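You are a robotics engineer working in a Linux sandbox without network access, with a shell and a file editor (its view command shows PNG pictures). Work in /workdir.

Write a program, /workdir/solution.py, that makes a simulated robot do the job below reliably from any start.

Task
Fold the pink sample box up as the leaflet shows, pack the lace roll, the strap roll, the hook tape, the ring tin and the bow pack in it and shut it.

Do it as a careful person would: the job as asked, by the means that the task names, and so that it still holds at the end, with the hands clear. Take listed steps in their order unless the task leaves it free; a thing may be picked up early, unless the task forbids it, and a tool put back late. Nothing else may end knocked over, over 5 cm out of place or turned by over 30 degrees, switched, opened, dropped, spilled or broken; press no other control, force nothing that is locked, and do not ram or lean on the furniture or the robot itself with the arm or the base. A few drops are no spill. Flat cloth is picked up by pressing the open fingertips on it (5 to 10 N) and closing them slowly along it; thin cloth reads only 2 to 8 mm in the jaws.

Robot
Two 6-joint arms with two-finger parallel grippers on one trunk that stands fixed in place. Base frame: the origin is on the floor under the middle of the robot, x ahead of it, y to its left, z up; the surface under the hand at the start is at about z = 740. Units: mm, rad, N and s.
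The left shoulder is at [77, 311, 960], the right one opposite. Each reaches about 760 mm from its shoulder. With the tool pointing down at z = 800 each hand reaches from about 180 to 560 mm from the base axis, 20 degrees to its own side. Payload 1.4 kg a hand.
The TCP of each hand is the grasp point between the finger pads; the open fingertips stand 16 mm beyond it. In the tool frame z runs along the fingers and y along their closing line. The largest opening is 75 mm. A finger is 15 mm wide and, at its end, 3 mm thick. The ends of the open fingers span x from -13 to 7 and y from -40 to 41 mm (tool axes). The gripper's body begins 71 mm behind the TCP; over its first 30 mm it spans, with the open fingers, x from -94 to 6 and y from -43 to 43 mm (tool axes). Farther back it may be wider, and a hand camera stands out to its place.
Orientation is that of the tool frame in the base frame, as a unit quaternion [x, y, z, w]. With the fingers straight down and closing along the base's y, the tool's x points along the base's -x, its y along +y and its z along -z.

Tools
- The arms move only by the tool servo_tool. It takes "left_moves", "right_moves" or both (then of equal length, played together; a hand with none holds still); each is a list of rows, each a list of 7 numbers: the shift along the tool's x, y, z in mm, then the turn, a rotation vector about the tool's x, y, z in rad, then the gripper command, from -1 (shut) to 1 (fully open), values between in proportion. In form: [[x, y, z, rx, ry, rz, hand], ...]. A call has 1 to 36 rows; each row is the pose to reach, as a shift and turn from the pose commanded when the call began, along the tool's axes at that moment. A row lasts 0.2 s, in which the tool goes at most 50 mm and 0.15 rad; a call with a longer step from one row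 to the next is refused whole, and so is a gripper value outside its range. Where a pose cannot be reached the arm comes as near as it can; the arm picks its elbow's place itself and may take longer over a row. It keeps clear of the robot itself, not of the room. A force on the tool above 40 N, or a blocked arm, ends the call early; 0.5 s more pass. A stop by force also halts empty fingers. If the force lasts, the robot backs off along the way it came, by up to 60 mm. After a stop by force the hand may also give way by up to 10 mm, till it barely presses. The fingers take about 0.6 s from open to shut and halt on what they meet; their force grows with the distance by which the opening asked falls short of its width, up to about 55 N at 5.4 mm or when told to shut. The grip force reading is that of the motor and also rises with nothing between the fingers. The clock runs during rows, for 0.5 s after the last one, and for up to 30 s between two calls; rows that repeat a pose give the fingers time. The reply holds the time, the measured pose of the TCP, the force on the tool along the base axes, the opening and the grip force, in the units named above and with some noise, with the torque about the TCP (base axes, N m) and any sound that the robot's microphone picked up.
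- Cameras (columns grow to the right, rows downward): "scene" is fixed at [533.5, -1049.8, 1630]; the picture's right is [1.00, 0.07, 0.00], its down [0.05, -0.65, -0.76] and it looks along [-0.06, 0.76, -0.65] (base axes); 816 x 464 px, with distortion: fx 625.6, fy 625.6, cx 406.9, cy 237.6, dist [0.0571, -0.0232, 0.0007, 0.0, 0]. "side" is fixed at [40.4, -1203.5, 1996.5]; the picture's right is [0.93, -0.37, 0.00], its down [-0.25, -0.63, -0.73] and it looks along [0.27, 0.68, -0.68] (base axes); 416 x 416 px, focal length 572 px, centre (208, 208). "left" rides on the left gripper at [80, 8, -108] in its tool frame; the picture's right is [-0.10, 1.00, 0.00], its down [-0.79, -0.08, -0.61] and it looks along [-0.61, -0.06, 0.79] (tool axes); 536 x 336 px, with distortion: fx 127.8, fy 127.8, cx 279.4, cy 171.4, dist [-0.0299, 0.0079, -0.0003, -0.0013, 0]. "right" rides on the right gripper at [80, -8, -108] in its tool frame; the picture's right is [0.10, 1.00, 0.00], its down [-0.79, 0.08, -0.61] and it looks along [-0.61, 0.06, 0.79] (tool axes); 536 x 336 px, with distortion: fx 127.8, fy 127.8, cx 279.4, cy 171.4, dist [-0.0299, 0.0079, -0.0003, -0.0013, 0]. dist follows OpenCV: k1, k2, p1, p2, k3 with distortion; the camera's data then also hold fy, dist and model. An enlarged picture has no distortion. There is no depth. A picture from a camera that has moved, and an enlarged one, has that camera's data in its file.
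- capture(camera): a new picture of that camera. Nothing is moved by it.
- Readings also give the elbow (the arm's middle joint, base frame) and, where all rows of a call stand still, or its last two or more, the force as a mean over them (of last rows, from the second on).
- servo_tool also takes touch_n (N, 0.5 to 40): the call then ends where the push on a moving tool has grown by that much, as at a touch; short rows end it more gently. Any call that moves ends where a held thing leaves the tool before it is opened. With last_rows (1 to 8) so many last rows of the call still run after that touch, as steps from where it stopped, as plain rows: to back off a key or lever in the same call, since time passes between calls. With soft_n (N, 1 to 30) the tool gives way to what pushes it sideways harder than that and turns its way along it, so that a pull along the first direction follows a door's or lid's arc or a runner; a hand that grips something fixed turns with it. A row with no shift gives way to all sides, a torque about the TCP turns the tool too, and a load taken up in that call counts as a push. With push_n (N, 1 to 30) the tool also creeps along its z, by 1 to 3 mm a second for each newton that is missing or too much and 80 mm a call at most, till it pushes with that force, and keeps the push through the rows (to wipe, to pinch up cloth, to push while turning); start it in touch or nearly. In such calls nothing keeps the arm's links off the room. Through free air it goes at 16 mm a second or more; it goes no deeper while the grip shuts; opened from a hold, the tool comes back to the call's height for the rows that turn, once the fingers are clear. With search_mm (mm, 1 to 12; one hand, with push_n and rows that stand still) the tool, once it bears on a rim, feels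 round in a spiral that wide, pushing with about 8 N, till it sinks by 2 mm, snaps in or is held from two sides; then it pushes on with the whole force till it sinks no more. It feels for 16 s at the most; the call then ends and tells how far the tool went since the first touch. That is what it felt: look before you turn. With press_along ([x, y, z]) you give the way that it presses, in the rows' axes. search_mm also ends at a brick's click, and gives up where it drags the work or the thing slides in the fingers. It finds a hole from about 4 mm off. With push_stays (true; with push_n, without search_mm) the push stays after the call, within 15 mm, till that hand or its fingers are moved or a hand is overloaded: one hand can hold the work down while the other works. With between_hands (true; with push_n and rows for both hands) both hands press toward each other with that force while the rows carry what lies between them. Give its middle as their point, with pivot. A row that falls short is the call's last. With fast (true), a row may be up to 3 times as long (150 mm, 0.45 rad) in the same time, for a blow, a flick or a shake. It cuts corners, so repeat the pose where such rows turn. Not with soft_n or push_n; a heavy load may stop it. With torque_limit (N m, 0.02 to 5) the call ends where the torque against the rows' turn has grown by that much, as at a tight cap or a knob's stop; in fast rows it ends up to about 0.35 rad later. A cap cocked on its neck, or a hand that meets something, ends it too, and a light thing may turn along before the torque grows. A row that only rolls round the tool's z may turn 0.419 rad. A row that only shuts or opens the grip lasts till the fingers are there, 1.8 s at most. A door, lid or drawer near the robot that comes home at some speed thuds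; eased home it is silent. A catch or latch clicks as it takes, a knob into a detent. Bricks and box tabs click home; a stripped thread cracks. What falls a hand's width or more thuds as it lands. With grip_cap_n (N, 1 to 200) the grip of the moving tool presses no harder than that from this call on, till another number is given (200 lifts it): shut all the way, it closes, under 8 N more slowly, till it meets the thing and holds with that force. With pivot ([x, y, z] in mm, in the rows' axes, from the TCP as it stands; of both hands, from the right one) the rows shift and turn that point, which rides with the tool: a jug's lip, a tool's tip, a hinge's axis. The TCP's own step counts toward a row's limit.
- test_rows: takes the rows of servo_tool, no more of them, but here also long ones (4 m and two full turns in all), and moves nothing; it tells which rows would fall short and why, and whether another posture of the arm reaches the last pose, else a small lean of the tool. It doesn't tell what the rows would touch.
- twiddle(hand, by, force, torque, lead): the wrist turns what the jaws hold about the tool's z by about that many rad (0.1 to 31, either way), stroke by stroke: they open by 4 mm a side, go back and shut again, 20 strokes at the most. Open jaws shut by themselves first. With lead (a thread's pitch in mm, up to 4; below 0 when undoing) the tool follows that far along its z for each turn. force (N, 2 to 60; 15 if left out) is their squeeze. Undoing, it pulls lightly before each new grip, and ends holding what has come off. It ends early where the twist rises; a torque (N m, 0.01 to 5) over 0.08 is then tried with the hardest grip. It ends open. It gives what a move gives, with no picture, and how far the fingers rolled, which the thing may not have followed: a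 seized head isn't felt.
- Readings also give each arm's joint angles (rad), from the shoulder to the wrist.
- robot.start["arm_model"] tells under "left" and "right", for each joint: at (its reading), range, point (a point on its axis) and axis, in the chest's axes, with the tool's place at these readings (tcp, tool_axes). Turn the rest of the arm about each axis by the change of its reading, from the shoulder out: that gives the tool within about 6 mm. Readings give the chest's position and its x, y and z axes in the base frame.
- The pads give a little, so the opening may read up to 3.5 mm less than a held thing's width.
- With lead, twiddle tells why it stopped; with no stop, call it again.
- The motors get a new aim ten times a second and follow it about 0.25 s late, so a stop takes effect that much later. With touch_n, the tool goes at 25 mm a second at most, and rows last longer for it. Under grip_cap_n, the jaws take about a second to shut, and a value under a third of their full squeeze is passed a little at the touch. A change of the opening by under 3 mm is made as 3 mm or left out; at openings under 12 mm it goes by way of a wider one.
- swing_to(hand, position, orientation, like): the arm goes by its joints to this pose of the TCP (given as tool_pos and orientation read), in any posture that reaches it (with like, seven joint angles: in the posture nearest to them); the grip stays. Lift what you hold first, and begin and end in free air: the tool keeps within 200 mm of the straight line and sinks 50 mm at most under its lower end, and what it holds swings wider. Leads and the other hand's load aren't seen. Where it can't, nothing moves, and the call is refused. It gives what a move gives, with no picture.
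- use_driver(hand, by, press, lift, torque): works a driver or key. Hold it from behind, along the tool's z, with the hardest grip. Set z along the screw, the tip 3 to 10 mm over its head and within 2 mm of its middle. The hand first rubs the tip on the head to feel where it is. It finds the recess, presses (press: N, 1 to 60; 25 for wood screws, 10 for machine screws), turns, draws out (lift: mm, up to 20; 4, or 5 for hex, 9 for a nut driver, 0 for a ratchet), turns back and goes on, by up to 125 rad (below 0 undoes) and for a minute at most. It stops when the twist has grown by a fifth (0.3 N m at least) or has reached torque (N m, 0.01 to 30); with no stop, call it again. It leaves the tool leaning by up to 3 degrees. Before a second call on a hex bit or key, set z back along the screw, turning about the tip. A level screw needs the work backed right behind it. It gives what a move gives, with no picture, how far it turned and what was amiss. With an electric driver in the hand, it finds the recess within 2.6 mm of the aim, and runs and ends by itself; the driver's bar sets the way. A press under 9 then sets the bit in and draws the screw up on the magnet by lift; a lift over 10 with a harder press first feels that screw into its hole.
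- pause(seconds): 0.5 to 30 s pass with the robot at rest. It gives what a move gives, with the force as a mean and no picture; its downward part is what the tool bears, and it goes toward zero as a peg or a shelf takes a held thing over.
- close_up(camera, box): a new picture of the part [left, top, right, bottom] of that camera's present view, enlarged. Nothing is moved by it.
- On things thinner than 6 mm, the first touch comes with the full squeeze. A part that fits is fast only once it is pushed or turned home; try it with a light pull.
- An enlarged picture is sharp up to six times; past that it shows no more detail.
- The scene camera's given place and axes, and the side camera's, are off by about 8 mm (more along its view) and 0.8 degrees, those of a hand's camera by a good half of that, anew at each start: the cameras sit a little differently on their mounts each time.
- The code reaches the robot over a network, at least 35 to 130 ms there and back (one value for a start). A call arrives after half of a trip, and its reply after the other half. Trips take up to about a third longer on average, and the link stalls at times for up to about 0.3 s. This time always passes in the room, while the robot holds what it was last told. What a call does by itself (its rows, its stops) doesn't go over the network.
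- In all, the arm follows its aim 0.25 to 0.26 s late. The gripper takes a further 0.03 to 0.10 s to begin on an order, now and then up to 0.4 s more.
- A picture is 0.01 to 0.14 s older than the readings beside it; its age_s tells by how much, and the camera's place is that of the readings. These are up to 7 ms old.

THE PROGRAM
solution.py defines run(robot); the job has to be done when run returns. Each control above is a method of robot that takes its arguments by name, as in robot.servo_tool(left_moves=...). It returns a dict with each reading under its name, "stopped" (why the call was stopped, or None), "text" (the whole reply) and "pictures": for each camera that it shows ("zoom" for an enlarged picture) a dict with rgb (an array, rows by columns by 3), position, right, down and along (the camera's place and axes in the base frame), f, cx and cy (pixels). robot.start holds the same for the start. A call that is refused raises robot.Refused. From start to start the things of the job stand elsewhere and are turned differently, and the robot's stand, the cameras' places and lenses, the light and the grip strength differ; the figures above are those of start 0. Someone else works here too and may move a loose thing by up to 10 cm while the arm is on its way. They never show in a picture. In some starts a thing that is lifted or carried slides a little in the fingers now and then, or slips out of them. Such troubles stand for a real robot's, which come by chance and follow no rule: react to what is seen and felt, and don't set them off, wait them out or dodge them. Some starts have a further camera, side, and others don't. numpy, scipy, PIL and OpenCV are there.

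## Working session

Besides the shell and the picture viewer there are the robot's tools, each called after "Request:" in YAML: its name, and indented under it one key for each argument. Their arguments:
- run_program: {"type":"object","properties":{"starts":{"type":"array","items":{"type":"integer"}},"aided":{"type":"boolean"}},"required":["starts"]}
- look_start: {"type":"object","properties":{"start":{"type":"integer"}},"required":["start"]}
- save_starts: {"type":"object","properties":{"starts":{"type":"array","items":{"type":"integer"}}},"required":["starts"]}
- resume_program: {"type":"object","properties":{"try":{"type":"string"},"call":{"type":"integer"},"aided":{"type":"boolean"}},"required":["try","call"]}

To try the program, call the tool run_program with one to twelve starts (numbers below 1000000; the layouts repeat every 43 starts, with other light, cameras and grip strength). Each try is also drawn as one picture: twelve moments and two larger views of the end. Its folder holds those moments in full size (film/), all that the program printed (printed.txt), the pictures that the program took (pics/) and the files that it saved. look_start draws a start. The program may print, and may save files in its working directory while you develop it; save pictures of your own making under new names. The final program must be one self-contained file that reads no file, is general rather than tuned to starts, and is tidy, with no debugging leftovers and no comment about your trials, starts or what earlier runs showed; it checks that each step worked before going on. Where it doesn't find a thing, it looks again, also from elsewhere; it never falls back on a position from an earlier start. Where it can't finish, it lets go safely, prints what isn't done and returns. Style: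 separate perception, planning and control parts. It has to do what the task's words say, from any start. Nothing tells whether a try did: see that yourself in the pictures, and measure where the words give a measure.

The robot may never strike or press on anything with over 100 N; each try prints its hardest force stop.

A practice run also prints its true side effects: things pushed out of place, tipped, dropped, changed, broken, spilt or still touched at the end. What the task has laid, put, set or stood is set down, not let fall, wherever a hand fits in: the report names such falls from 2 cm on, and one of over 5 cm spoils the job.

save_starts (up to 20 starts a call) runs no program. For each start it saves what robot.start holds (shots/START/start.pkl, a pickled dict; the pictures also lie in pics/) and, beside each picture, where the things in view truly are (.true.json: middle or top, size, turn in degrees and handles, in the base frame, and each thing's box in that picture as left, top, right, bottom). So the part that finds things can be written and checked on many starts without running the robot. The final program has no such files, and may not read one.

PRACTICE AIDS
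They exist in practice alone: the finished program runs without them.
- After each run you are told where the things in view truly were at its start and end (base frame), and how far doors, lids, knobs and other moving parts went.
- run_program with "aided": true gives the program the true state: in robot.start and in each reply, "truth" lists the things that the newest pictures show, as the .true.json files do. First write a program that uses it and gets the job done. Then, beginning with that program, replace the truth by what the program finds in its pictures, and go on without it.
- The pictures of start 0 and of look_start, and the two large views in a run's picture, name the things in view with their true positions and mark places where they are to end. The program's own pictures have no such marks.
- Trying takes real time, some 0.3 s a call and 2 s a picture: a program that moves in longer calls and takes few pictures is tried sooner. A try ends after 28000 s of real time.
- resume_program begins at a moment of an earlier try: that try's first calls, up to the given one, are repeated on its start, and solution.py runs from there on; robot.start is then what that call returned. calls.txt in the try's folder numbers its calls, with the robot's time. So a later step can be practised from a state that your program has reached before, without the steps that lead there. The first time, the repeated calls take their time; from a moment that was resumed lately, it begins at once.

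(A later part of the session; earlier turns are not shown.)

```bash
cd /workdir; cat n/e_plan.py
```

```text
# ---------------------------------------------------------------------------
# Planning: the choice among hand poses, and ways between them
# ---------------------------------------------------------------------------

MAX_LEAD = 135          # how far a command may lie beyond the tool before the arm counts as blocked
UNFIT = 10              # a cost from which on a move is not made


def trunk_gap(balls):
    """Distance of a hand from the trunk and the plate that carries the shoulders."""
    hand = balls[..., :len(GUARD_BALLS) + 2, :]
    return np.min(length(np.maximum(np.abs(hand[..., :3] - [30, 0, 620]) - [120, 420, 305], 0)) - hand[..., 3], -1)


def mutual_gap(first, second):
    """The least distance from each set of balls in `first` (..., ball, 4) to the set `second`."""
    a, b = first[..., :3], second[:, :3]
    squares = np.sum(a * a, -1)[..., None] + np.sum(b * b, -1) - 2 * a @ b.T
    return np.min(np.min(np.sqrt(np.maximum(squares, 0)) - second[:, 3], -1) - first[..., 3], -1)


def shortfall(value, enough, least):
    """0 from `enough` up, 1 at `least`, and steeply more below that."""
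    lack = np.maximum(0.0, (enough - value) / (enough - least))
    return lack ** 2 + 10 * lack * (lack > 1)


def arms_flaw(first, second):
    return 2 * shortfall(mutual_gap(first, second), 50, 12)


class Stage:
    """An aim, the box as it is at that moment, and the panels that the fingers may touch."""

    def __init__(self, aim, carton, touching=(), width=None, margin=0):
        self.aim, self.carton, self.touching, self.margin = aim, carton, touching, margin
        self.width = aim.width if width is None else width


class Sketch:
    """Stages as arrays, with how near each brings the hand to the card."""

    def __init__(self, stages):
        self.tools, self.tips, self.forces = (np.array([getattr(s.aim, key) for s in stages]) for key in ("tool", "tip", "force"))
        self.frames = np.array([stage.carton.frames for stage in stages])
        self.hands = hand_balls([stage.width for stage in stages])
        balls = np.concatenate([carry(self.tools[:, None], self.hands[..., :3]), self.hands[..., 3:]], -1)
        gaps = card_gaps(self.frames, balls) - np.array([stage.margin for stage in stages])[:, None, None]
        fingers = len(FINGER_BALLS)
        touched = np.array([[name in stage.touching for name in NAMES] for stage in stages])
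        self.card = np.maximum(shortfall(gaps[..., fingers:].min((1, 2)), 20, 2),
                               shortfall((gaps[..., :fingers].min(2) + 1000 * touched).min(1), 8, 1))


class Need:
    """The variants of a move for one hand, and perhaps of a helping move for the other, in one state of the box."""

    def __init__(self, carton, moves, helpers=()):
        self.place = carton.place
        self.moves, self.helpers = (self.sketched(group, carton) for group in (moves, helpers))

    @staticmethod
    def sketched(moves, carton):
        groups = {arm: list(group) for arm, group in itertools.groupby(moves, lambda move: move.arm)}
        return {arm: (group, Sketch([stage for move in group for stage in move.stages(carton)])) for arm, group in groups.items()}


def parking(arm):
    return pose(frame([0.25, 0, -1], x=-X), [250, 420 * arm.sign, 970])


def lookouts(arm):
    """Poses from which the hand's camera overlooks the table."""
    return [pose(frame([lean, 0, -1], x=-X), [x, y * arm.sign, z])
            for x, y, z, lean in ((300, 230, 1030, 0.1), (390, 270, 1020, 0.6), (390, 150, 990, 0.3), (370, 420, 1000, 0.4))]


class Planner:
    FLAWS = "reach", "lead", "card", "table", "support", "furniture", "things", "trunk", "arms"

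    def __init__(self, room, arms):
        self.room, self.arms = room, arms

    def other(self, arm):
        return self.arms[arm is self.arms[0]]

    @staticmethod
    def envelope(arm):
        """The arm's guard envelope where it is, and where it is commanded to be."""
        return arm.kin.balls(np.array([arm.q, arm.wanted]), GUARD_BALLS).reshape(-1, 4)

    def flaws(self, arm, sketch, other=None, spare=(), motion=np.eye(4)):
        """For each stage (moved along with the box) a row of its FLAWS, and the arm's guard envelope there."""
        room, fingers, links = self.room, len(FINGER_BALLS), len(LINK_BALLS)
        tools, forces = motion @ sketch.tools, sketch.forces @ motion[:3, :3].T
        rest, margin = arm.joints(tools)
        flaws, guards = np.zeros((len(tools), len(self.FLAWS))), np.zeros((len(tools), 2 * (len(GUARD_BALLS) + links), 4))
        flaws[:, 0] = shortfall(margin, 0.3, 0.02)
        some = margin > -0.02
        if some.any():
            tools, forces, tips, rest = tools[some], forces[some], sketch.tips[some], rest[some]
            ordered = arm.pushing(rest, tips, forces)[0]
            lead = length(arm.kin.forward(ordered)[:, :3, 3] - arm.kin.forward(rest)[:, :3, 3])
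            balls = arm.kin.balls(arm.kin.solve(tools)[0], sketch.hands[some])
            envelopes = [arm.kin.balls(q, GUARD_BALLS) for q in (rest, ordered)]
            guards[some] = np.concatenate(envelopes, 1)
            flaws[some, 1:] = np.stack([
                1.5 * shortfall(-lead, -70, -MAX_LEAD) + shortfall(arm.kin.margin(ordered), 0.1, 0.01) * (lead > 1),
                sketch.card[some] + shortfall(card_gaps(motion @ sketch.frames[some], balls[:, -links:]).min((1, 2)), 20, 2),
                shortfall(np.min(balls[:, fingers:, 2] - balls[:, fingers:, 3], 1) - room.height, 25, 6),
                shortfall(carry(tools, tips)[:, 0] - room.near_edge, 25, 8) * (forces[:, 2] < -8),
                shortfall(np.minimum(room.leaflet_gaps(balls), room.shelf_gaps(balls)).min(1), 30, 8),
                shortfall(room.thing_gaps(balls, spare).min(1), 12, 2),
                shortfall(np.minimum(*map(trunk_gap, envelopes)), 45, 15),
                0 * lead if other is None else arms_flaw(guards[some], other)], 1)
        return flaws, guards

    def rate(self, arm, moves, sketch, *more):
        """(cost, move, guard envelope, flaws) for the variants of a move, cheapest first."""
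        flaws, guards = self.flaws(arm, sketch, *more)
        worst = flaws.reshape(len(moves), -1, len(self.FLAWS)).max(1)
        return sorted(((move.dislike + row.sum(), move, swept, row)
                       for move, row, swept in zip(moves, worst, guards.reshape(len(moves), -1, 4))), key=lambda entry: entry[0])

    def alone(self, need, spare=(), motion=np.eye(4)):
        """The variants of a move for one hand, rated with the other one parked."""
        rated = []
        for arm, group in need.moves.items():
            idle = self.other(arm)
            rated += self.rate(arm, *group, idle.kin.balls(idle.joints(parking(idle))[0], GUARD_BALLS), spare, motion)
        return sorted(rated, key=lambda entry: entry[0])

    def meet(self, need, spare=(), place=None):
        """The least cost at which a need is met (with the box at another place), and the move and helper for it."""
        motion = np.eye(4) if place is None else place @ inverse(need.place)
        if not need.helpers:
            return *self.alone(need, spare, motion)[0][:2], None
        best = UNFIT, None, None
        for arm, group in need.moves.items():
            moves = [entry for entry in self.rate(arm, *group, None, spare, motion) if entry[0] < best[0]]
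            if moves:
                helpers = self.rate(self.other(arm), *need.helpers[self.other(arm)], None, spare, motion)[:200]
                costs, guards = (np.array([entry[k] for entry in helpers]) for k in (0, 2))
                for cost, move, swept, _ in moves:
                    count = np.searchsorted(costs, best[0] - cost)
                    totals = cost + costs[:count] + arms_flaw(guards[:count], swept)
                    if count and totals.min() < best[0]:
                        best = totals.min(), move, helpers[totals.argmin()][1]
        return best

    def grasps(self, carton, thing, places):
        """The least cost of taking a thing to one of some places (each with its dislike), and the two grasps for it."""
        picks, best = {}, (UNFIT, None, None)
        hands = list(itertools.product(self.arms, Grasp.LEANS))
        for cost, grasp, _, _ in self.alone(Grasp.need(hands, carton, thing, thing.place, (24, 14)), [thing]):
            picks.setdefault(grasp.kind, (cost, grasp))
        least = min(cost for cost, _ in picks.values())
        hands = [hand for hand in hands if any(cost < least + 4 and kind[:2] == hand for kind, (cost, _) in picks.items())]
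        for place, dislike in sorted(places, key=lambda entry: entry[1]):
            if least + dislike < best[0]:
                for cost, grasp, _, _ in self.alone(Grasp.need(hands, carton, thing, place, (9,)), [thing]):
                    if dislike + cost + picks[grasp.kind][0] < best[0]:
                        best = dislike + cost + picks[grasp.kind][0], picks[grasp.kind][1], grasp
        return best

    # -- where to work on the box --

    def sweep(self, carton, place):
        """The box on its way to a place."""
        return [carton.placed(between(carton.place, place, share)) for share in np.linspace(0, 1, 7)]

    def berth(self, centres, radius, sweep):
        """How much room things at these places have to spare beside the box, on its way and at its end."""
        balls = np.c_[centres[:, :2], np.full(len(centres), self.room.height + 10), np.full(len(centres), radius)]
        gaps = card_gaps(np.array([carton.frames for carton in sweep]), balls).min(1)
        return np.minimum(gaps[1:].min(0) - 14, gaps[-1] - 40)

    def in_the_way(self, sweep):
        return [thing for thing in self.room.loose_things if self.berth(thing.place[None, :3, 3], thing.radius, sweep)[0] < 0]

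    def overhang(self, place):
        return self.room.near_edge - Carton(place).corners("base")[:, 0].min()

    def best_place(self, carton, needs, on_table, may_turn):
        """Where the first need is met and, as far as can be, the later ones; the things that are in the way there."""
        x, y, yaw = *carton.place[:2, 3], yaw_of(carton.place)
        side = 1 if np.cos(yaw) < 0 else -1
        yaws = (90 + side * (90 + np.arange(-40, 41, 10))) * DEG if may_turn else [yaw]
        places = [level(x, side * y, self.room.height, yaw) for x in range(350, 531, 20) for y in (0, 40, 80, 130) for yaw in yaws]
        candidates = []
        for place in [carton.place] + places:
            sweep = self.sweep(carton, place)
            rims = np.array([np.c_[edge_points(step), np.zeros(len(EDGES))] for step in sweep])
            gaps = self.room.leaflet_gaps(rims).min(1)
            effort = 0 if place is carton.place else 0.8 + length(place[:2, 3] - [x, y]) / 300 + abs(wrapped(yaw_of(place) - yaw)) / 2
            if effort and (gaps[-1] < 20 or gaps.min() < min(15, gaps[0] - 1) or place[0, 3] < self.room.near_edge + 70):
                continue
            if not (on_table and self.overhang(place) > (-12 if effort else 0)):
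                things = self.in_the_way(sweep)
                candidates.append((effort + 0.4 * len(things), place, things))
        best = np.inf, None, None
        for cost, place, things in sorted(candidates, key=lambda candidate: candidate[0]):
            for index, need in enumerate(needs):
                if cost < best[0]:
                    more = self.meet(need, things, place)[0]
                    cost += 0.6 * min(more, 3.5) if index else 1.5 * more if more < UNFIT else np.inf
            if cost < best[0]:
                best = cost, place, things
        return best[1:]

    # -- ways through the air --

    def raised(self, arm, tool, height):
        """Joints within reach that have the fingertips about this high over the table, or higher."""
        lift = max(0, self.room.height + height - apply(tool, TIP)[2])
        return np.clip(arm.joints(shifted(tool, Z * lift))[0], arm.kin.range[:, 0] + 0.03, arm.kin.range[:, 1] - 0.03)

    def ways(self, arm, start, goal, height):
        """Joint waypoints from over one pose to over another, each way with its dislike."""
        first, last = self.raised(arm, start, height), self.raised(arm, goal, height)
        yield 0, [first, last]
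        middle = arm.pose_at((first + last) / 2)
        aside = cross(Z, unit(goal[:3, 3] - start[:3, 3] + 1e-3 * Y))
        for shift in (90, -90, 170, -170):
            yield abs(shift) / 600, [first, self.raised(arm, shifted(middle, aside * shift), height), last]
        yield 0.2, [first, np.r_[first[:5], last[5]], last]
        yield 0.3, [first, np.r_[last[:5], first[5]], last]
        yield 0.5, [first] + [np.r_[q[0], -0.1, 1.3, 1.2, np.pi / 2, q[5]] for q in (first, last)] + [last]

    def route(self, arm, goal, carton, load=None):
        """The best way to over a pose, clear of the box, the room and the other arm. A load is carried low."""
        best, least, other = None, np.inf, self.envelope(self.other(arm))
        rim = None if load is None else apply(inverse(arm.aim.tool), load.corners())
        for height in (85, 130, 200, 270) if load is None else (25, 50, 70, 130, 180, 225):
            for cost, way in self.ways(arm, arm.aim.tool, goal, height):
                cost += height / (500 if load is None else 150)
                if cost > least:
                    continue
                tools = arm.pose_at(np.vstack([np.linspace(a, b, 3 + int(25 * np.abs(b - a).max())) for a, b in zip(way, way[1:])]))
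                stages = [Stage(Aim(tool), carton, width=75 if load is None else arm.width) for tool in tools]
                cost += self.flaws(arm, Sketch(stages), other, [load])[0].max(0)[1:].sum()
                low = carry(tools, TIP)[:, 2].min() - self.room.height
                if load is None:
                    cost += shortfall(low, 70, 45)
                else:
                    balls = np.pad(carry(tools[:, None], rim), ((0, 0), (0, 0), (0, 1)))
                    gap = min(card_gaps(carton.frames, balls).min(), self.room.thing_gaps(balls, [load]).min(),
                              self.room.leaflet_gaps(balls).min(), balls[..., 2].min() - self.room.height)
                    cost += shortfall(gap, 16, 8) + 1.5 * (balls[..., 0].mean(1).min() < self.room.near_edge + 5)
                if cost < least:
                    best, least = way, cost
        return best, least

    def viewpoints(self, camera, carton, points, heights):
        """Clear poses for a hand, and the share of some points that its camera has in view from each."""
        arm, random, tools = camera.arm, np.random.default_rng(0), []
        for _ in range(900):
            down = -Z + np.r_[random.uniform(-0.65, 0.65, 2), 0]
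            point = [random.uniform(300, 560), arm.sign * random.uniform(-100, 280), self.room.height + random.uniform(*heights)]
            tools.append(aim_tip(frame(down, x=heading(random.uniform(-np.pi, np.pi))), np.array(point)).tool)
        shares = np.array([camera.put(tool).in_clear_field(points).mean() for tool in tools])
        tools, shares = np.array(tools)[shares > 0.4], shares[shares > 0.4]
        flaws = self.flaws(arm, Sketch([Stage(Aim(tool), carton, width=75) for tool in tools]), self.envelope(self.other(arm)))[0]
        return tools[flaws.sum(1) < 0.1], shares[flaws.sum(1) < 0.1]

    def inspection_pose(self, camera, carton, names):
        """A pose, not far from the hand's present one, for a good look at some panels and the rest of the box."""
        arm, points = camera.arm, edge_points(carton)
        wanted = points[np.isin(EDGES[:, 0], [index for index, name in enumerate(NAMES) if any(hangs_on(name, n) for n in names)])]
        tools, shares = self.viewpoints(camera, carton, np.vstack([points[::6], np.resize(wanted, (50, 3))]), (85, 170))
        costs = [length(camera.put(tool).camera[:3, 3] - wanted.mean(0)) / 200 + length(arm.joints(tool)[0] - arm.q) / 3 for tool in tools]
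        return tools[np.argmin(costs - 5 * shares)] if len(tools) else arm.aim.tool

    def sighting_poses(self, camera, blank, count):
        """Varied poses from which a hand's camera sees much of the blank's outline, the highest first."""
        arm, tools = camera.arm, self.viewpoints(camera, blank, edge_points(blank), (75, 150))[0]
        joints, chosen = arm.joints(tools)[0], [int(tools[:, 2, 3].argmax())]
        apart = length((joints[:, None] - joints) * [1.5, 1.5, 1.5, 1, 1, 0.4])
        while len(chosen) < count:
            chosen.append(int(apart[chosen].min(0).argmax()))
        order = [chosen.pop(0)]
        while chosen:
            order.append(chosen.pop(int(apart[order[-1], chosen].argmin())))
        return tools[order]
```

```bash
cd /workdir; cat n/f_skills.py
```

```text
# ---------------------------------------------------------------------------
# Control: the skills, each a planned move carried out under the eyes
# ---------------------------------------------------------------------------

def displacement(first, second):
    """How far the box's corners lie apart at two places."""
    return length(Carton(first).corners("base") - Carton(second).corners("base")).max()


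class Skills:
    def __init__(self, rig, eyes, planner):
        self.rig, self.eyes, self.planner, self.room = rig, eyes, planner, eyes.room
        self.squeeze = 15           # on a flat panel's edge: enough to lift it, too little to make the standing finger skid

    @property
    def carton(self):
        return self.eyes.carton or Carton(level(430, 60, self.room.height, 0))

    # -- getting about and looking --

    def rise(self, arm, height=85):
        self.rig.shift(arm, 12 * Z, step=18)
        self.rig.move({arm: [Aim(arm.pose_at(self.planner.raised(arm, arm.aim.tool, height)))]})

    def travel(self, arm, aim, load=None):
        """Up and across, to over an aim."""
        way, cost = self.planner.route(arm, aim.tool, self.carton, load)
        if cost > 3 * UNFIT:
            raise Trouble("no clear way for the %s arm" % arm.side)
        arm.bias[:] = 0
        if np.abs(way[0] - arm.q).max() > 0.03:
            self.rig.move({arm: [Aim(arm.pose_at(way[0]))]}, hold=2 * arm.adrift)
        if load is None:
            self.rig.anchor(arm)
        self.rig.move({arm: [Aim(arm.pose_at(q), aim.width) for q in way[1:]]}, step=38 if load is None else 28, swing=True, hold=1)

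    def go(self, arm, tool):
        if length(arm.aim.tool[:3, 3] - tool[:3, 3]) > 20 or length(rotvec(arm.aim.tool[:3, :3].T @ tool[:3, :3])) > 0.1:
            self.travel(arm, Aim(tool, 75))
            if length(arm.aim.tool[:3, 3] - tool[:3, 3]) > 20:
                self.rig.move({arm: [Aim(tool)]}, hold=1)

    def park(self, arm):
        self.go(arm, parking(arm))

    def look(self, arm, drift=3):
        """Bring the belief about the box up to date, from where the hand is."""
        eyes = self.eyes
        if not (eyes.track(eyes.shoot(arm, edge_points(self.carton)), drift) or eyes.track(eyes.shoot(arm), 3 * drift)):
            raise Trouble("the box is not as expected")
        return self.carton

    def inspect(self, arm, names):
        """Go where some panels and the rest of the box show well, and measure the folds afresh."""
        self.park(self.rig.other(arm))
        self.go(arm, self.planner.inspection_pose(self.eyes.cameras[arm], self.carton, names))
        self.eyes.doubt_folds()
        return self.look(arm, 6)

    def approach(self, arm, aim_for, tolerance=1.5):
        """Go over a pose that is tied to the box, make sure that the box is still there, and go down to it."""
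        before = self.carton
        self.travel(arm, aim_for(before))
        carton = self.look(arm)
        if displacement(before.place, carton.place) > 22:
            raise Trouble("the box has been moved")
        aim = aim_for(carton)
        self.rig.move({arm: [Aim(shifted(aim.tool, Z * (arm.aim.tool[2, 3] - aim.tool[2, 3]) * 0.9), aim.width), aim]}, step=25, hold=1)
        self.rig.settle(arm, tolerance)
        return carton

    def hold_down(self, hold):
        self.park(self.rig.other(hold.arm))
        carton = self.approach(hold.arm, lambda carton: hold.aim(carton, 8), 2)
        self.rig.move({hold.arm: [hold.aim(carton), hold.aim(carton, 0, True)]}, step=10, hold=1)
        return carton

    def let_go(self):
        """Take both hands off the card."""
        for arm in self.rig.arms:
            for action in (lambda: self.rig.grip(arm, min(75, arm.width + 22), hold=2), lambda: self.rise(arm)):
                with contextlib.suppress(Trouble):
                    action()

    # -- folding with one hand --

    def lift_off(self, grip, stand, tilt):
        """Open the jaws over a standing finger, then take the hand up."""
        rig, arm = self.rig, grip.arm
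        rig.move({arm: [stand(tilt, 75, ask=75)] * 3}, step=8)
        rig.move({arm: [stand(tilt, 75, 0), stand(tilt - 4, 75, 0, height=8), stand(0, 75, 0, height=32)]}, step=22, turn=0.1, hold=1)
        rig.anchor(arm)

    def stroke(self, grip, dip, squeeze, peak):
        """Pinch a panel's edge, tilt the hand about the standing finger and let the jaws close, up to this fold at most.

        Gives "skidded" if the standing finger gave way, "reached" if the fold got to the peak, else None.
        """
        rig, arm, carton, press = self.rig, grip.arm, self.carton, grip.press
        rest, outcome = grip.rest(carton), None
        inset, tilt = grip.inset(rest), grip.TILT
        least = grip.opening(inset, peak)

        def stand(tilt, width, press=press, ask=None, height=0):
            return grip.stand(carton, tilt, inset, height, width, press, ask)

        rig.move({arm: [stand(-dip, 75, 0, 75, 6 + dip)]}, step=15, hold=1)
        rig.settle(arm)
        rig.move({arm: [stand(-dip, 75, 0), stand(-dip, 75)]}, step=10, hold=1)
        with contextlib.suppress(Slip):
            rig.move({arm: [stand(-dip, grip.span(rest, 0), ask=least - 1.5)]}, hold=4, grip_cap_n=squeeze * grip.effort)
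            slack = arm.width - grip.span(rest, 0)
            if slack < -12 and rest < 25:
                tilt, outcome = 0, "skidded"
            else:
                rig.move({arm: [stand(t, max(least, grip.span(rest, t) + slack)) for t in np.linspace(0, tilt, 9)]}, step=12, turn=0.08)
                if rest > 14:
                    rig.move({arm: [stand(tilt, arm.width)]}, step=8, hold=5)
                outcome = "reached" if arm.width < least + 2 else None
        self.lift_off(grip, stand, tilt)
        self.eyes.expect([{grip.name: rest + more} for more in (22, 0, 36, 50)], 8)
        self.look(arm, 6)
        return outcome

    def raise_panel(self, grip, enough, peak):
        """Bend a panel up from the table, stroke by stroke, until it stays at this angle."""
        arm, misses, dip = grip.arm, 0, 3
        self.park(self.rig.other(arm))
        start = self.approach(arm, lambda carton: grip.stand(carton, 0, grip.inset(grip.rest(carton)), 30, 75, ask=75), 3)
        while grip.rest(self.carton) < enough and misses < 3 and displacement(start.place, self.carton.place) < 30:
            before = grip.rest(self.carton)
            outcome = self.stroke(grip, dip if before < 8 else 2, self.squeeze, peak)
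            gain = grip.rest(self.carton) - before
            if outcome == "skidded":
                dip, self.squeeze = 7 - dip, max(11, self.squeeze - 1.5)
            elif gain < 10 and before < 30:
                self.squeeze = min(19, self.squeeze + 1.5)
            elif outcome == "reached":
                peak += np.clip((enough + 3 - grip.rest(self.carton)) / 0.66, 0, 12)
            misses += gain < 4
        self.rise(arm)
        self.inspect(arm, [grip.name])

    def overfold(self, grip, peak):
        """Press a standing panel over to this angle."""
        rig, arm, tilt = self.rig, grip.arm, grip.TILT
        self.park(rig.other(arm))
        carton = self.approach(arm, lambda carton: grip.stand(carton, 10, grip.inset(grip.rest(carton)), 45, 75, ask=75), 3)
        inset = grip.inset(grip.rest(carton))

        def stand(tilt, width, press=grip.press, ask=None, height=0):
            return grip.stand(carton, tilt, inset, height, width, press, width if ask is None else ask)

        flush, tilts = grip.opening(inset, 90 + tilt), np.linspace(10, tilt, 7)
        rig.move({arm: [stand(10, 75, 0, height=6)]}, step=15, hold=1)
        rig.settle(arm)
        rig.move({arm: [stand(10, 75, 0), stand(10, 75)]}, step=10, hold=1)
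        self.eyes.expect([{grip.name: angle} for angle in (86, 72)], 8)
        with contextlib.suppress(Slip):
            rig.move({arm: list(map(stand, tilts, np.linspace(70, flush, 7)))}, step=8, turn=0.06, grip_cap_n=30)
            widths = np.linspace(flush, grip.opening(inset, peak), 4)[1:]
            rig.move({arm: [stand(tilt, width, ask=width - 2) for width in np.repeat(widths, 2)]}, step=8, hold=16)
        rig.move({arm: list(map(stand, tilts[::-1], np.linspace(32, 75, 7)))}, step=8, turn=0.08)
        self.lift_off(grip, stand, 10)
        self.rise(arm)

    def crease(self, grip, wanted):
        """Press a standing panel over, each time farther, until it springs back to this angle."""
        peak = peak_for(wanted) + grip.lag
        for _ in range(3):
            self.overfold(grip, peak)
            rest = grip.rest(self.inspect(grip.arm, [grip.name]))
            if rest > wanted - 2:
                break
            peak += np.clip((wanted - rest) / 0.66, 3, 8)

    def clasp(self, arm, aim, squeeze):
        """Go down over a standing panel and take it between the fingers."""
        self.rig.move({arm: [aim]}, step=15, hold=1)
        self.rig.grip(arm, 0, hold=3, grip_cap_n=squeeze)
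        if not 1 < arm.width < 16:
            raise Trouble("the fingers have missed the card")

    def bend_back(self, clasp):
        """Take some of the set out of a fold."""
        rig, arm, name = self.rig, clasp.arm, clasp.grip.name
        self.park(rig.other(arm))
        carton = self.approach(arm, lambda carton: clasp.aim(carton, 45, 30))
        rest, far = carton.folds[name], clasp.ends[-1].folds[name]
        self.clasp(arm, clasp.aim(carton), 20)
        self.eyes.expect([{name: rest - less} for less in (10, 0, 22)], 8)
        rig.move({arm: [clasp.aim(carton.folded({name: angle})) for angle in np.linspace(rest, far, 6)]}, step=10, hold=3)
        rig.move({arm: [clasp.aim(carton.folded({name: far + 25}))]}, step=10)
        rig.grip(arm, 25, hold=2)
        rig.shift(arm, -40 * arm.aim.tool[:3, 2], step=20)
        self.rise(arm)
        self.inspect(arm, [name])

    # -- moving the box --

    def draw(self, clasp):
        """Draw the box along by a standing wall."""
        rig, arm = self.rig, clasp.arm
        self.park(rig.other(arm))
        carton = self.approach(arm, lambda carton: clasp.aim(carton, 45, 32))
        self.clasp(arm, clasp.aim(carton), 20)
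        sweep = self.planner.sweep(carton, clasp.ends[-1].place)
        rig.move({arm: [clasp.aim(state) for state in sweep]}, step=12, turn=0.06, hold=2)
        self.eyes.believe(sweep[-1])
        rig.grip(arm, 28, hold=2)
        self.rise(arm)
        self.look(arm, 9)

    def drag(self, hold):
        """Drag the flat blank along under the fingertips."""
        arm, carton = hold.arm, self.hold_down(hold)
        aim = hold.aim(carton.placed(hold.places[-1]), 0, True)
        aim.force = aim.force + 0.35 * hold.press * unit(hold.places[-1][:3, 3] - carton.place[:3, 3] + 1e-6)
        self.rig.move({arm: [aim]}, step=10, hold=2)
        self.rig.move({arm: [Aim(arm.true(), force=-Z * hold.press)]}, step=15, hold=1)
        self.eyes.believe(carton.placed(shifted(carton.place, (arm.true() - hold.aim(carton).tool)[:3, 3] * [1, 1, 0])))
        self.rise(arm)
        self.look(arm, 12)

    # -- folding with two hands --

    def fold_ear(self, roll, hold):
        rig, arm, side = self.rig, roll.arm, PANELS[roll.name].parent
        self.hold_down(hold)
        carton = self.approach(arm, lambda carton: roll.aim(carton, roll.first, 45, 40))
        self.clasp(arm, roll.aim(carton, roll.first), 20)
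        self.eyes.expect([{roll.name: angle, side: carton.folds[side]} for angle in (85, 65, 45)], [8, 3])
        rig.move({arm: [roll.aim(carton, angle) for angle in np.linspace(roll.first, roll.last, 8)]}, step=10, hold=15)
        rig.move({arm: [roll.aim(carton, angle) for angle in (135, 115, 100, 90)]}, step=12)
        rig.grip(arm, 20, hold=2)
        self.rise(arm)
        self.rise(hold.arm)
        self.inspect(arm, [roll.name])

    def stand_front(self, roll, hold):
        """Stand the front wall up by its strip and catch it between the fingers."""
        rig, arm = self.rig, roll.arm
        self.hold_down(hold)
        carton = self.approach(arm, lambda carton: shifted_aim(roll.aim(carton, roll.from_rest(carton)[0]), 8 * Z), 0.8)
        self.eyes.expect([dict(zip(roll.PANELS, angles))
                          for angles in ((86, 74, 10, 95, 95), (0, 40, 0), (15, 108, 9), (14, 55, 0), (45, 60, 0))], [6, 8, 2, 5, 5])
        steps = roll.from_rest(carton)
        rig.move({arm: [roll.aim(carton, step) for step in steps]}, step=8)
        for first, last, rows in zip(steps[-1:] + roll.CATCH, roll.CATCH, (7, 3, 3)):
            rig.knead(arm, [roll.aim(carton, step) for step in np.linspace(first, last, rows + 1)[1:]], step=8)
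        self.rise(hold.arm)
        self.park(hold.arm)
        if self.look(arm).folds["front wall"] < 65:
            raise Trouble("the wall has got away")
        return carton

    def lock_front(self, roll, hold):
        """Stand the front wall up, roll its strip over the ears and seat its tabs in the base."""
        rig, arm, clicks = self.rig, roll.arm, self.rig.clicks
        carton = self.stand_front(roll, hold)
        self.eyes.expect([dict(zip(roll.PANELS + ("left side", "right side"), angles))
                          for angles in ((90, 84, 96, 90, 90, 89, 89), (55, 60, 2, 82, 82), (60, 65, 45, 85, 85))], 4)
        for step in roll.ROLL:
            rig.knead(arm, [roll.aim(carton, step)], step=8)
        if apply(arm.true(), arm.aim.tip)[2] > self.room.height + 28:
            raise Trouble("the strip has caught on an ear")
        for squeeze in (25, 40, 200):
            if arm.width > 14:
                rig.knead(arm, [roll.aim(carton, (12, 10, 0, 15, 0, 1), 0)], step=8, hold=4, grip_cap_n=squeeze)
        if not 5 < arm.width < 14:
            raise Trouble("the inner wall has not gone home")
        for squeeze in (10, 12, 14, 16):
            rig.move({arm: [roll.aim(carton, (8, 12, 0, 10, 0, 0), 28)] * 2 + [roll.aim(carton, (17, 32, 0, 28, 0, 0))]}, step=15, hold=1)
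            rig.grip(arm, 0, hold=4, grip_cap_n=squeeze)
            rig.knead(arm, [roll.aim(carton, (8, 12, 0, 10, 0, 22), 0)], step=8, hold=3)
            if rig.clicks >= clicks + 2:
                break
        rig.knead(arm, [roll.aim(carton, (8, 8, 0, 10, 0, 0), 0), roll.aim(carton, (17, 8, 0, 28, 0, 0))], step=15, hold=1)
        rig.move({arm: [roll.aim(carton, (17, 75, 0, 28, 0, 0))]}, step=20, hold=1)
        rig.anchor(arm)
        carton = self.look(arm, 6)
        if carton.folds["front wall"] > 80:
            rig.move({arm: [roll.aim(carton, (3, 58, 0, 0, 0, 0))]}, step=15, hold=3, grip_cap_n=10)
            rig.settle(arm)
            rig.move({arm: [roll.aim(carton, (3, 48, 0, 0, 0, press)) for press in (0, 22)]}, step=8, hold=3)
        self.rise(arm)
        self.inspect(arm, roll.PANELS)

    def crease_lid(self, lift, hold):
        """Lift the lid by a wing, so far that it stays off the table."""
        rig, arm = self.rig, lift.arm
        self.hold_down(hold)
        carton = self.approach(arm, lambda carton: shifted_aim(lift.aim(carton, 0, 30), 45 * Z))
        self.clasp(arm, lift.aim(carton, 0), 10)
        self.eyes.expect([{"back wall": angle, "lid": angle / 6} for angle in (15, 6, 24)], [5, 3])
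        rig.move({arm: [lift.aim(carton, angle) for angle in np.linspace(0, lift.TOP, 7)]}, step=18, hold=8)
        rig.move({arm: [lift.aim(carton, angle) for angle in np.linspace(lift.TOP, 18, 5)]}, step=22)
        rig.grip(arm, 25, hold=2)
        rig.shift(arm, -35 * arm.aim.tool[:3, 2], step=20)
        self.rise(hold.arm)
        self.look(arm, 6)

    def lift_lid(self, push):
        """Push the lid up from where it rests, through the move's steps."""
        arm, steps = push.arm, push.from_rest(self.carton)
        carton = self.approach(arm, lambda carton: shifted_aim(push.aim(carton, steps[0]), 25 * carton.place[:3, 1]), 3)
        self.rig.move({arm: [push.aim(carton, step) for step in steps]}, step=14, hold=2)
        return carton

    def stand_lid(self, push, hold):
        """Push the back wall upright and let it sink back to where it rests."""
        rig, arm = self.rig, push.arm
        self.hold_down(hold)
        carton = self.lift_lid(push)
        self.eyes.expect([{"back wall": angle, "lid": angle / 6} for angle in (45, 33, 20, 57)], [6, 5])
        rig.wait(5)
        rig.move({arm: [push.aim(carton, step) for step in push.RAISE[:2:-1]]}, step=20)
        rig.shift(arm, 40 * carton.place[:3, 1], step=20)
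        self.rise(hold.arm)
        self.look(hold.arm, 6)

    def shut_lid(self, push, tuck):
        """One hand brings the lid over and down; the other holds the box, then tucks the flap in."""
        rig, arm, other = self.rig, push.arm, tuck.arm
        self.hold_down(tuck)
        carton = self.lift_lid(push)
        flap, inward = carton.folds["lid flap"], carton.place[:3, 1]
        self.eyes.expect([{"back wall": wall, "lid": lid, "lid flap": angle}
                          for wall, lid, angle in ((90, 90, 88), (90, 80, 88), (52, 52, flap), (52, 30, flap))], [4, 5, 6])
        rig.move({arm: [push.stance(carton, 58, 4, 2), push.stance(carton, 60, 11, 2)]}, step=6, hold=2)
        rig.move({other: [tuck.aim(carton), shifted_aim(tuck.aim(carton), 4 * Z - 30 * inward), tuck.push(carton, 69, flap, 0, 15)]},
                 step=15, hold=1)
        rig.settle(other)
        rig.move({arm: [push.stance(carton, 69, 11, 1.5)]}, step=6, turn=0.05, hold=2)
        for lid, angle, press in ((69, flap, 11), (69, 75, 12), (69, 90, 13), (69, 100, 14), (73, 100, 14), (78, 100, 14)):
            force = 0.08 * (angle - flap)
            rig.move({other: [tuck.push(carton, lid, angle, force)], arm: [push.stance(carton, lid, press, 1.5 + 0.2 * force)]},
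                     step=6, hold=2)
        rig.move({other: [tuck.push(carton, 78, 90), shifted_aim(tuck.push(carton, 76, 90), -25 * inward)],
                  arm: [push.stance(carton, 81, 22)] * 2}, step=12)
        for lid, press in ((96, 22), (91, 8), (91, 3), (91, 0)):
            rig.move({arm: [push.stance(carton, lid, press)]}, step=8, hold=4)
        self.rise(arm, 130)
        self.rise(other, 130)
        rig.wait(3)
        self.look(other, 6)

    # -- picking and placing --

    def refind(self, arm, thing, reach):
        """From over a thing: where it lies now."""
        score, place = self.eyes.spot(self.eyes.shoot(arm, thing.corners()), thing, reach)
        if score < 0.42:
            raise Trouble("the %s is not where it should be" % thing.name)
        thing.place, thing.seen = place, True

    def transfer(self, pick, put):
        """Pick a thing up and set it down elsewhere; a place in the box goes along with the box."""
        rig, arm, thing = self.rig, pick.arm, pick.thing
        self.park(rig.other(arm))
        self.travel(arm, pick.aim(ask=pick.width))
        rig.move({arm: [pick.aim(60)]}, hold=1)
        self.refind(arm, thing, 12)
        rig.move({arm: [pick.aim(32, place=thing.place)]}, step=20, hold=1)
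        rig.settle(arm, 1.2)
        rig.move({arm: [pick.aim(place=thing.place)]}, step=12, hold=1)
        rig.grip(arm, 0, hold=4, grip_cap_n=14)
        if abs(arm.width - pick.span + 1) > 5:
            raise Trouble("the fingers have missed the " + thing.name)
        held, origin, target = inverse(arm.aim.tool) @ thing.place, thing.place, put.place
        try:
            self.travel(arm, put.aim(), thing)
            thing.place, before = arm.aim.tool @ held, self.carton.place
            if lies_inside(self.carton, thing):
                target = self.look(arm).place @ inverse(before) @ target
                if displacement(before, self.carton.place) > 22:
                    raise Trouble("the box has been moved")
        except Trouble:
            if arm.width > pick.span - 8:
                thing.place = arm.aim.tool @ held
                self.travel(arm, pick.aim(place=origin), thing)
                self.set_down(pick, origin)
            raise
        self.set_down(put, target)

    def set_down(self, grasp, place):
        rig, arm, thing = self.rig, grasp.arm, grasp.thing
        height = arm.aim.tool[2, 3] - grasp.aim(place=place).tool[2, 3]
        rig.move({arm: [grasp.aim(height, place=place), grasp.aim(min(height, 34), place=place)]}, step=18, hold=1)
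        rig.settle(arm, 1.5)
        rig.move({arm: [grasp.aim(-1, place=place)]}, step=10, hold=2)
        if arm.width < grasp.span - 8:
            raise Trouble("the %s has slipped" % thing.name)
        rig.grip(arm, grasp.span + 9, hold=3)
        rig.move({arm: [grasp.aim(30, place=place), grasp.aim(70, place=place)]}, step=16, hold=1)
        rig.grip(arm, 75, hold=2)
        thing.place = place
        self.refind(arm, thing, 15)
```

```bash
cd /workdir; sed -n 215,383p n/e_moves.py
```

```text
        return Need(carton, [cls(arm, side, lean, along) for side in (1, -1) for lean in range(-24, 25, 8) for along in (-20, 0, 20)],
                    Hold.options([helper], list(itertools.product((-20, 0, 20), (20, 35))), 20, (-25, 0, 25)))


class WingLift:
    """A standing wing lightly between the fingers, in which it may swivel, carried up along the lid's arc."""

    TOP = 56

    def __init__(self, arm, name, side, lean, follow):
        self.arm, self.follow = arm, follow
        self.grip = Straddle(arm, name, side, lean, 20 * PANELS[name].axis[1])
        self.dislike = abs(lean) / 60 + (1 - follow) / 2

    @staticmethod
    def raised(carton, angle):
        return carton.folded({"back wall": 0.75 * angle, "lid": 0.25 * angle})

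    def aim(self, carton, angle, ask=None):
        flat = self.raised(carton, 0)
        clasp = self.grip.clasp(flat, carton.folds[self.grip.name], 15)
        T = self.raised(carton, angle).frame("lid")
        tool = T @ inverse(flat.frame("lid")) @ clasp.tool
        swivel = about(carton.place[:3, 0], apply(tool, [0, 0, 6]), -(1 - self.follow) * angle * DEG)
        return Aim(swivel @ tool, ask, T[:3, 2] * min(1.5, angle / 25))

    def stages(self, carton):
        return [Stage(self.aim(carton, a), self.raised(carton, a), (self.grip.name,), 20) for a in (0, self.TOP / 2, self.TOP)]

    @classmethod
    def need(cls, arms, carton):
        arm, helper = roles(arms, carton, Y)
        return Need(carton, [cls(arm, name, side, lean, follow) for name in ("right lid wing", "left lid wing") for side in (1, -1)
                             for lean in (-20, -10, 0, 10, 20) for follow in (0.2, 0.5, 0.8)],
                    Hold.options([helper], list(itertools.product((-30, 0, 30), (10, 40))), 12, (-20, 0, 20)))


class LidPush:
    """Fingertips under the lid's front corner, then on its outer face ever nearer to the hinge."""

    # back wall's fold, lid's fold, the tip's distance from the hinge (0: under the corner), tilt, push, extra push down
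    RAISE = [(10, 2, 0, -30, 0.3, 0), (23, 6, 0, -30, 0.8, 0), (35, 8, 0, -30, 1, 0), (48, 11, 131, -30, 1.3, 0),
             (65, 12, 122, -30, 1.5, 0.3), (80, 12, 92, -30, 2, 1), (90, 13, 62, -30, 3, 1.5), (90, 22, 48, -28, 4, 1.5)]
    SHUT = [(90, 40, 48, -30, 3.5, 1), (90, 54, 49, -32, 3, 0)]

    def __init__(self, arm, side, lean, along, shutting):
        self.arm, self.grip = arm, Straddle(arm, "back wall", side, lean, along)
        self.steps, self.width = (self.RAISE + self.SHUT, 36) if shutting else (self.RAISE, 0)
        self.dislike = abs(lean) / 60 + abs(along) / 100

    @staticmethod
    def state(carton, step):
        return carton.folded({"back wall": step[0], "lid": step[1]})

    def aim(self, carton, step):
        distance, tilt, push, down = step[2:]
        T, out, lid = self.state(carton, step).frame("lid"), carton.place[:3, 1], PANELS["lid"]
        point = apply(T, [self.grip.along, lid.crease[1] + (distance or lid.depth), 0])
        if not distance:
            point = point + 22 * (out * sind(tilt) - Z * cosd(tilt))
        tip = [0, -(self.width / 2 + 3) * self.grip.side, 16]
        return aim_tip(self.grip.axes(out, tilt), point, self.width, push * T[:3, 2] - down * Z, tip)

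    def stance(self, carton, lid, press, brace=0):
        """Both fingertips on the lid: the rear one, near the hinge, holds the box; the front one sets the lid's angle."""
        point = apply(self.state(carton, (90, lid)).frame("lid"), [self.grip.along, PANELS["lid"].crease[1] + 9, 0])
        force = -press * Z - brace * carton.place[:3, 1]
        return aim_tip(self.grip.axes(carton.place[:3, 1], lid - 90), point, 36, force, [0, 19.5 * self.grip.side, 16])

    def from_rest(self, carton):
        """The steps from where the lid rests now."""
        wall, lid = carton.folds["back wall"], carton.folds["lid"]
        first = (wall, lid, 0 if wall + lid < 60 else 131, -30, 0, 0)
        return [first] + [step for step in self.steps if step[0] + step[1] > wall + lid + 8]

    def stages(self, carton):
        steps, touch = self.from_rest(carton), ("lid", "lid flap", "back wall")
        stages = [Stage(self.aim(carton, step), self.state(carton, step), touch) for step in steps[::-2] + steps[:1]]
        if self.width:
            stages.append(Stage(self.stance(carton, 92, 22), self.state(carton, (90, 90)), NAMES))
        return stages

    @classmethod
    def need(cls, arms, carton, shutting):
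        arm, helper = roles(arms, carton, Y)
        variants = list(itertools.product((1, -1), range(-24, 25, 8), (-1, 0, 1)))
        helpers = [Tuck(helper, side, lean, 30 * along) for side, lean, along in variants] if shutting else \
            Hold.options([helper], list(itertools.product((-20, 0, 20), (-20, 0))), 16, (-25, 0, 25))
        return Need(carton, [cls(arm, side, lean, 25 * along, shutting) for side, lean, along in variants], helpers)


class Tuck:
    """Shut fingers that first bear on the front wall's top, then push the flap in behind it."""

    def __init__(self, arm, side, lean, along):
        self.arm, self.roll = arm, RollOver(arm, side, lean, along)
        self.dislike = self.roll.dislike

    def aim(self, carton, height=0, pressing=False):
        return self.roll.aim(carton, (3, 48 + height, -22, 0, 3 * pressing, 13 * pressing))

    def push(self, carton, lid, flap, force=0, away=0):
        T, grip = carton.folded({"back wall": 90, "lid": lid, "lid flap": flap}).frame("lid flap"), self.roll.grip
        point = apply(T, [-grip.along, PANELS["lid flap"].crease[1] + 25, -away])
        return aim_tip(grip.axes(-carton.place[:3, 1], -38), point, 0, force * carton.place[:3, 1], [0, -3 * grip.side, 16])

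    def stages(self, carton):
        touch = RollOver.PANELS + ("lid flap",)
        return [Stage(aim, carton, touch) for aim in (self.aim(carton, 0, True), self.push(carton, 77, 102, 5))]


class Grasp:
    """The fingers round a thing that stands at some place: to pick it up there, or to set it down."""

    LEANS = -50, -43, -35, -24, -12, 0, 12, 24, 36

    def __init__(self, arm, thing, place, turn, lean, play):
        self.arm, self.thing, self.place, self.turn, self.lean = arm, thing, place, turn, lean
        self.span = thing.size[int(turn % 180 == 0)]
        self.width = min(75, self.span + play)
        self.kind = arm, lean, self.span        # what has to stay the same while the thing is held
        self.dislike = abs(lean) / 80 + 0.5 * (self.span > 56) + 0.3 * (10 < play < 20)

    def aim(self, height=0, ask=None, place=None):
        place = self.place if place is None else place
        axes = place[:3, :3] @ frame(-Z, x=heading(self.turn * DEG)) @ rot(self.lean * DEG * Y)
        return aim_tip(axes, place[:3, 3] + Z * (10.5 + 6 * abs(sind(self.lean)) + height), ask, tip=np.array([-1, 0, 9]))

    def stages(self, carton):
        return [Stage(self.aim(height), carton, ("base",), self.width) for height in (0, 14, 55)]

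    @classmethod
    def need(cls, hands, carton, thing, place, plays):
        """`hands` are pairs of an arm and a lean."""
        return Need(carton, [cls(arm, thing, place, turn, lean, play) for arm, lean in hands
                             for turn in range(0, 360, 20 if thing.is_round else 90) for play in plays])


def lies_inside(carton, thing):
    """Whether a thing is in the box and leaves room for the lid's wings and flap."""
    x, y = apply(inverse(carton.place), thing.corners()).T[:2]
    return np.abs(x).max() < 93 and -66 < y.min() and y.max() < 79


def slots(carton, thing, things, anywhere):
    """Free places in the box, each with its dislike: the middle for the smallest thing, the corners for the others."""
    smallest = thing.radius == min(other.radius for other in things)
    spots = [(x, y, 1.0 * smallest) for x in (-55, 55) for y in (-33, 33)] + [(0, 0, 1.5 * (not smallest))]
    if anywhere:
        spots = [(x, y, 1.5 - np.hypot(x, y) / 60) for x in range(-60, 61, 20) for y in range(-36, 37, 18)]
    places = [(carton.place @ level(x, y + 2, CARD, yaw), dislike + yaw / 4) for x, y, dislike in spots
              for yaw in ([0] if thing.is_round else [0, np.pi / 2])]
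    return [(place, dislike) for place, dislike in places
            if all(other.gaps(np.pad(thing.corners(place), ((0, 0), (0, 1)))).min() > 4
                   and length(other.place[:2, 3] - place[:2, 3]) > 40 for other in things if other.packed)]


def free_spots(planner, thing, sweep):
    """Places on the table for a thing, out of the box's way and within easy reach, each with its dislike."""
    room = planner.room
    spots = plane_grid(np.arange(max(room.near_edge + 55, 260), 650, 30), np.arange(room.ends[0] + 55, room.ends[1] - 60, 30),
                       room.height).reshape(-1, 3)
    balls = np.c_[spots, np.full(len(spots), thing.radius)]
    berth = planner.berth(spots, thing.radius, sweep)
    free = (berth > 8) & (room.thing_gaps(balls, [thing]) > 32) & (room.leaflet_gaps(balls) > 70)
    stretch = np.hypot(spots[:, 0] - 60, np.abs(spots[:, 1]) - 300)
    dislikes = length(spots - thing.place[:3, 3]) / 400 + np.maximum(0, 70 - berth) / 60 + np.maximum(0, stretch - 440) / 100
    return [(level(*spots[i], yaw), dislikes[i]) for i in np.flatnonzero(free)[np.argsort(dislikes[free])[:8]]
            for yaw in ([0] if thing.is_round else np.arange(4) * np.pi / 4)]
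```

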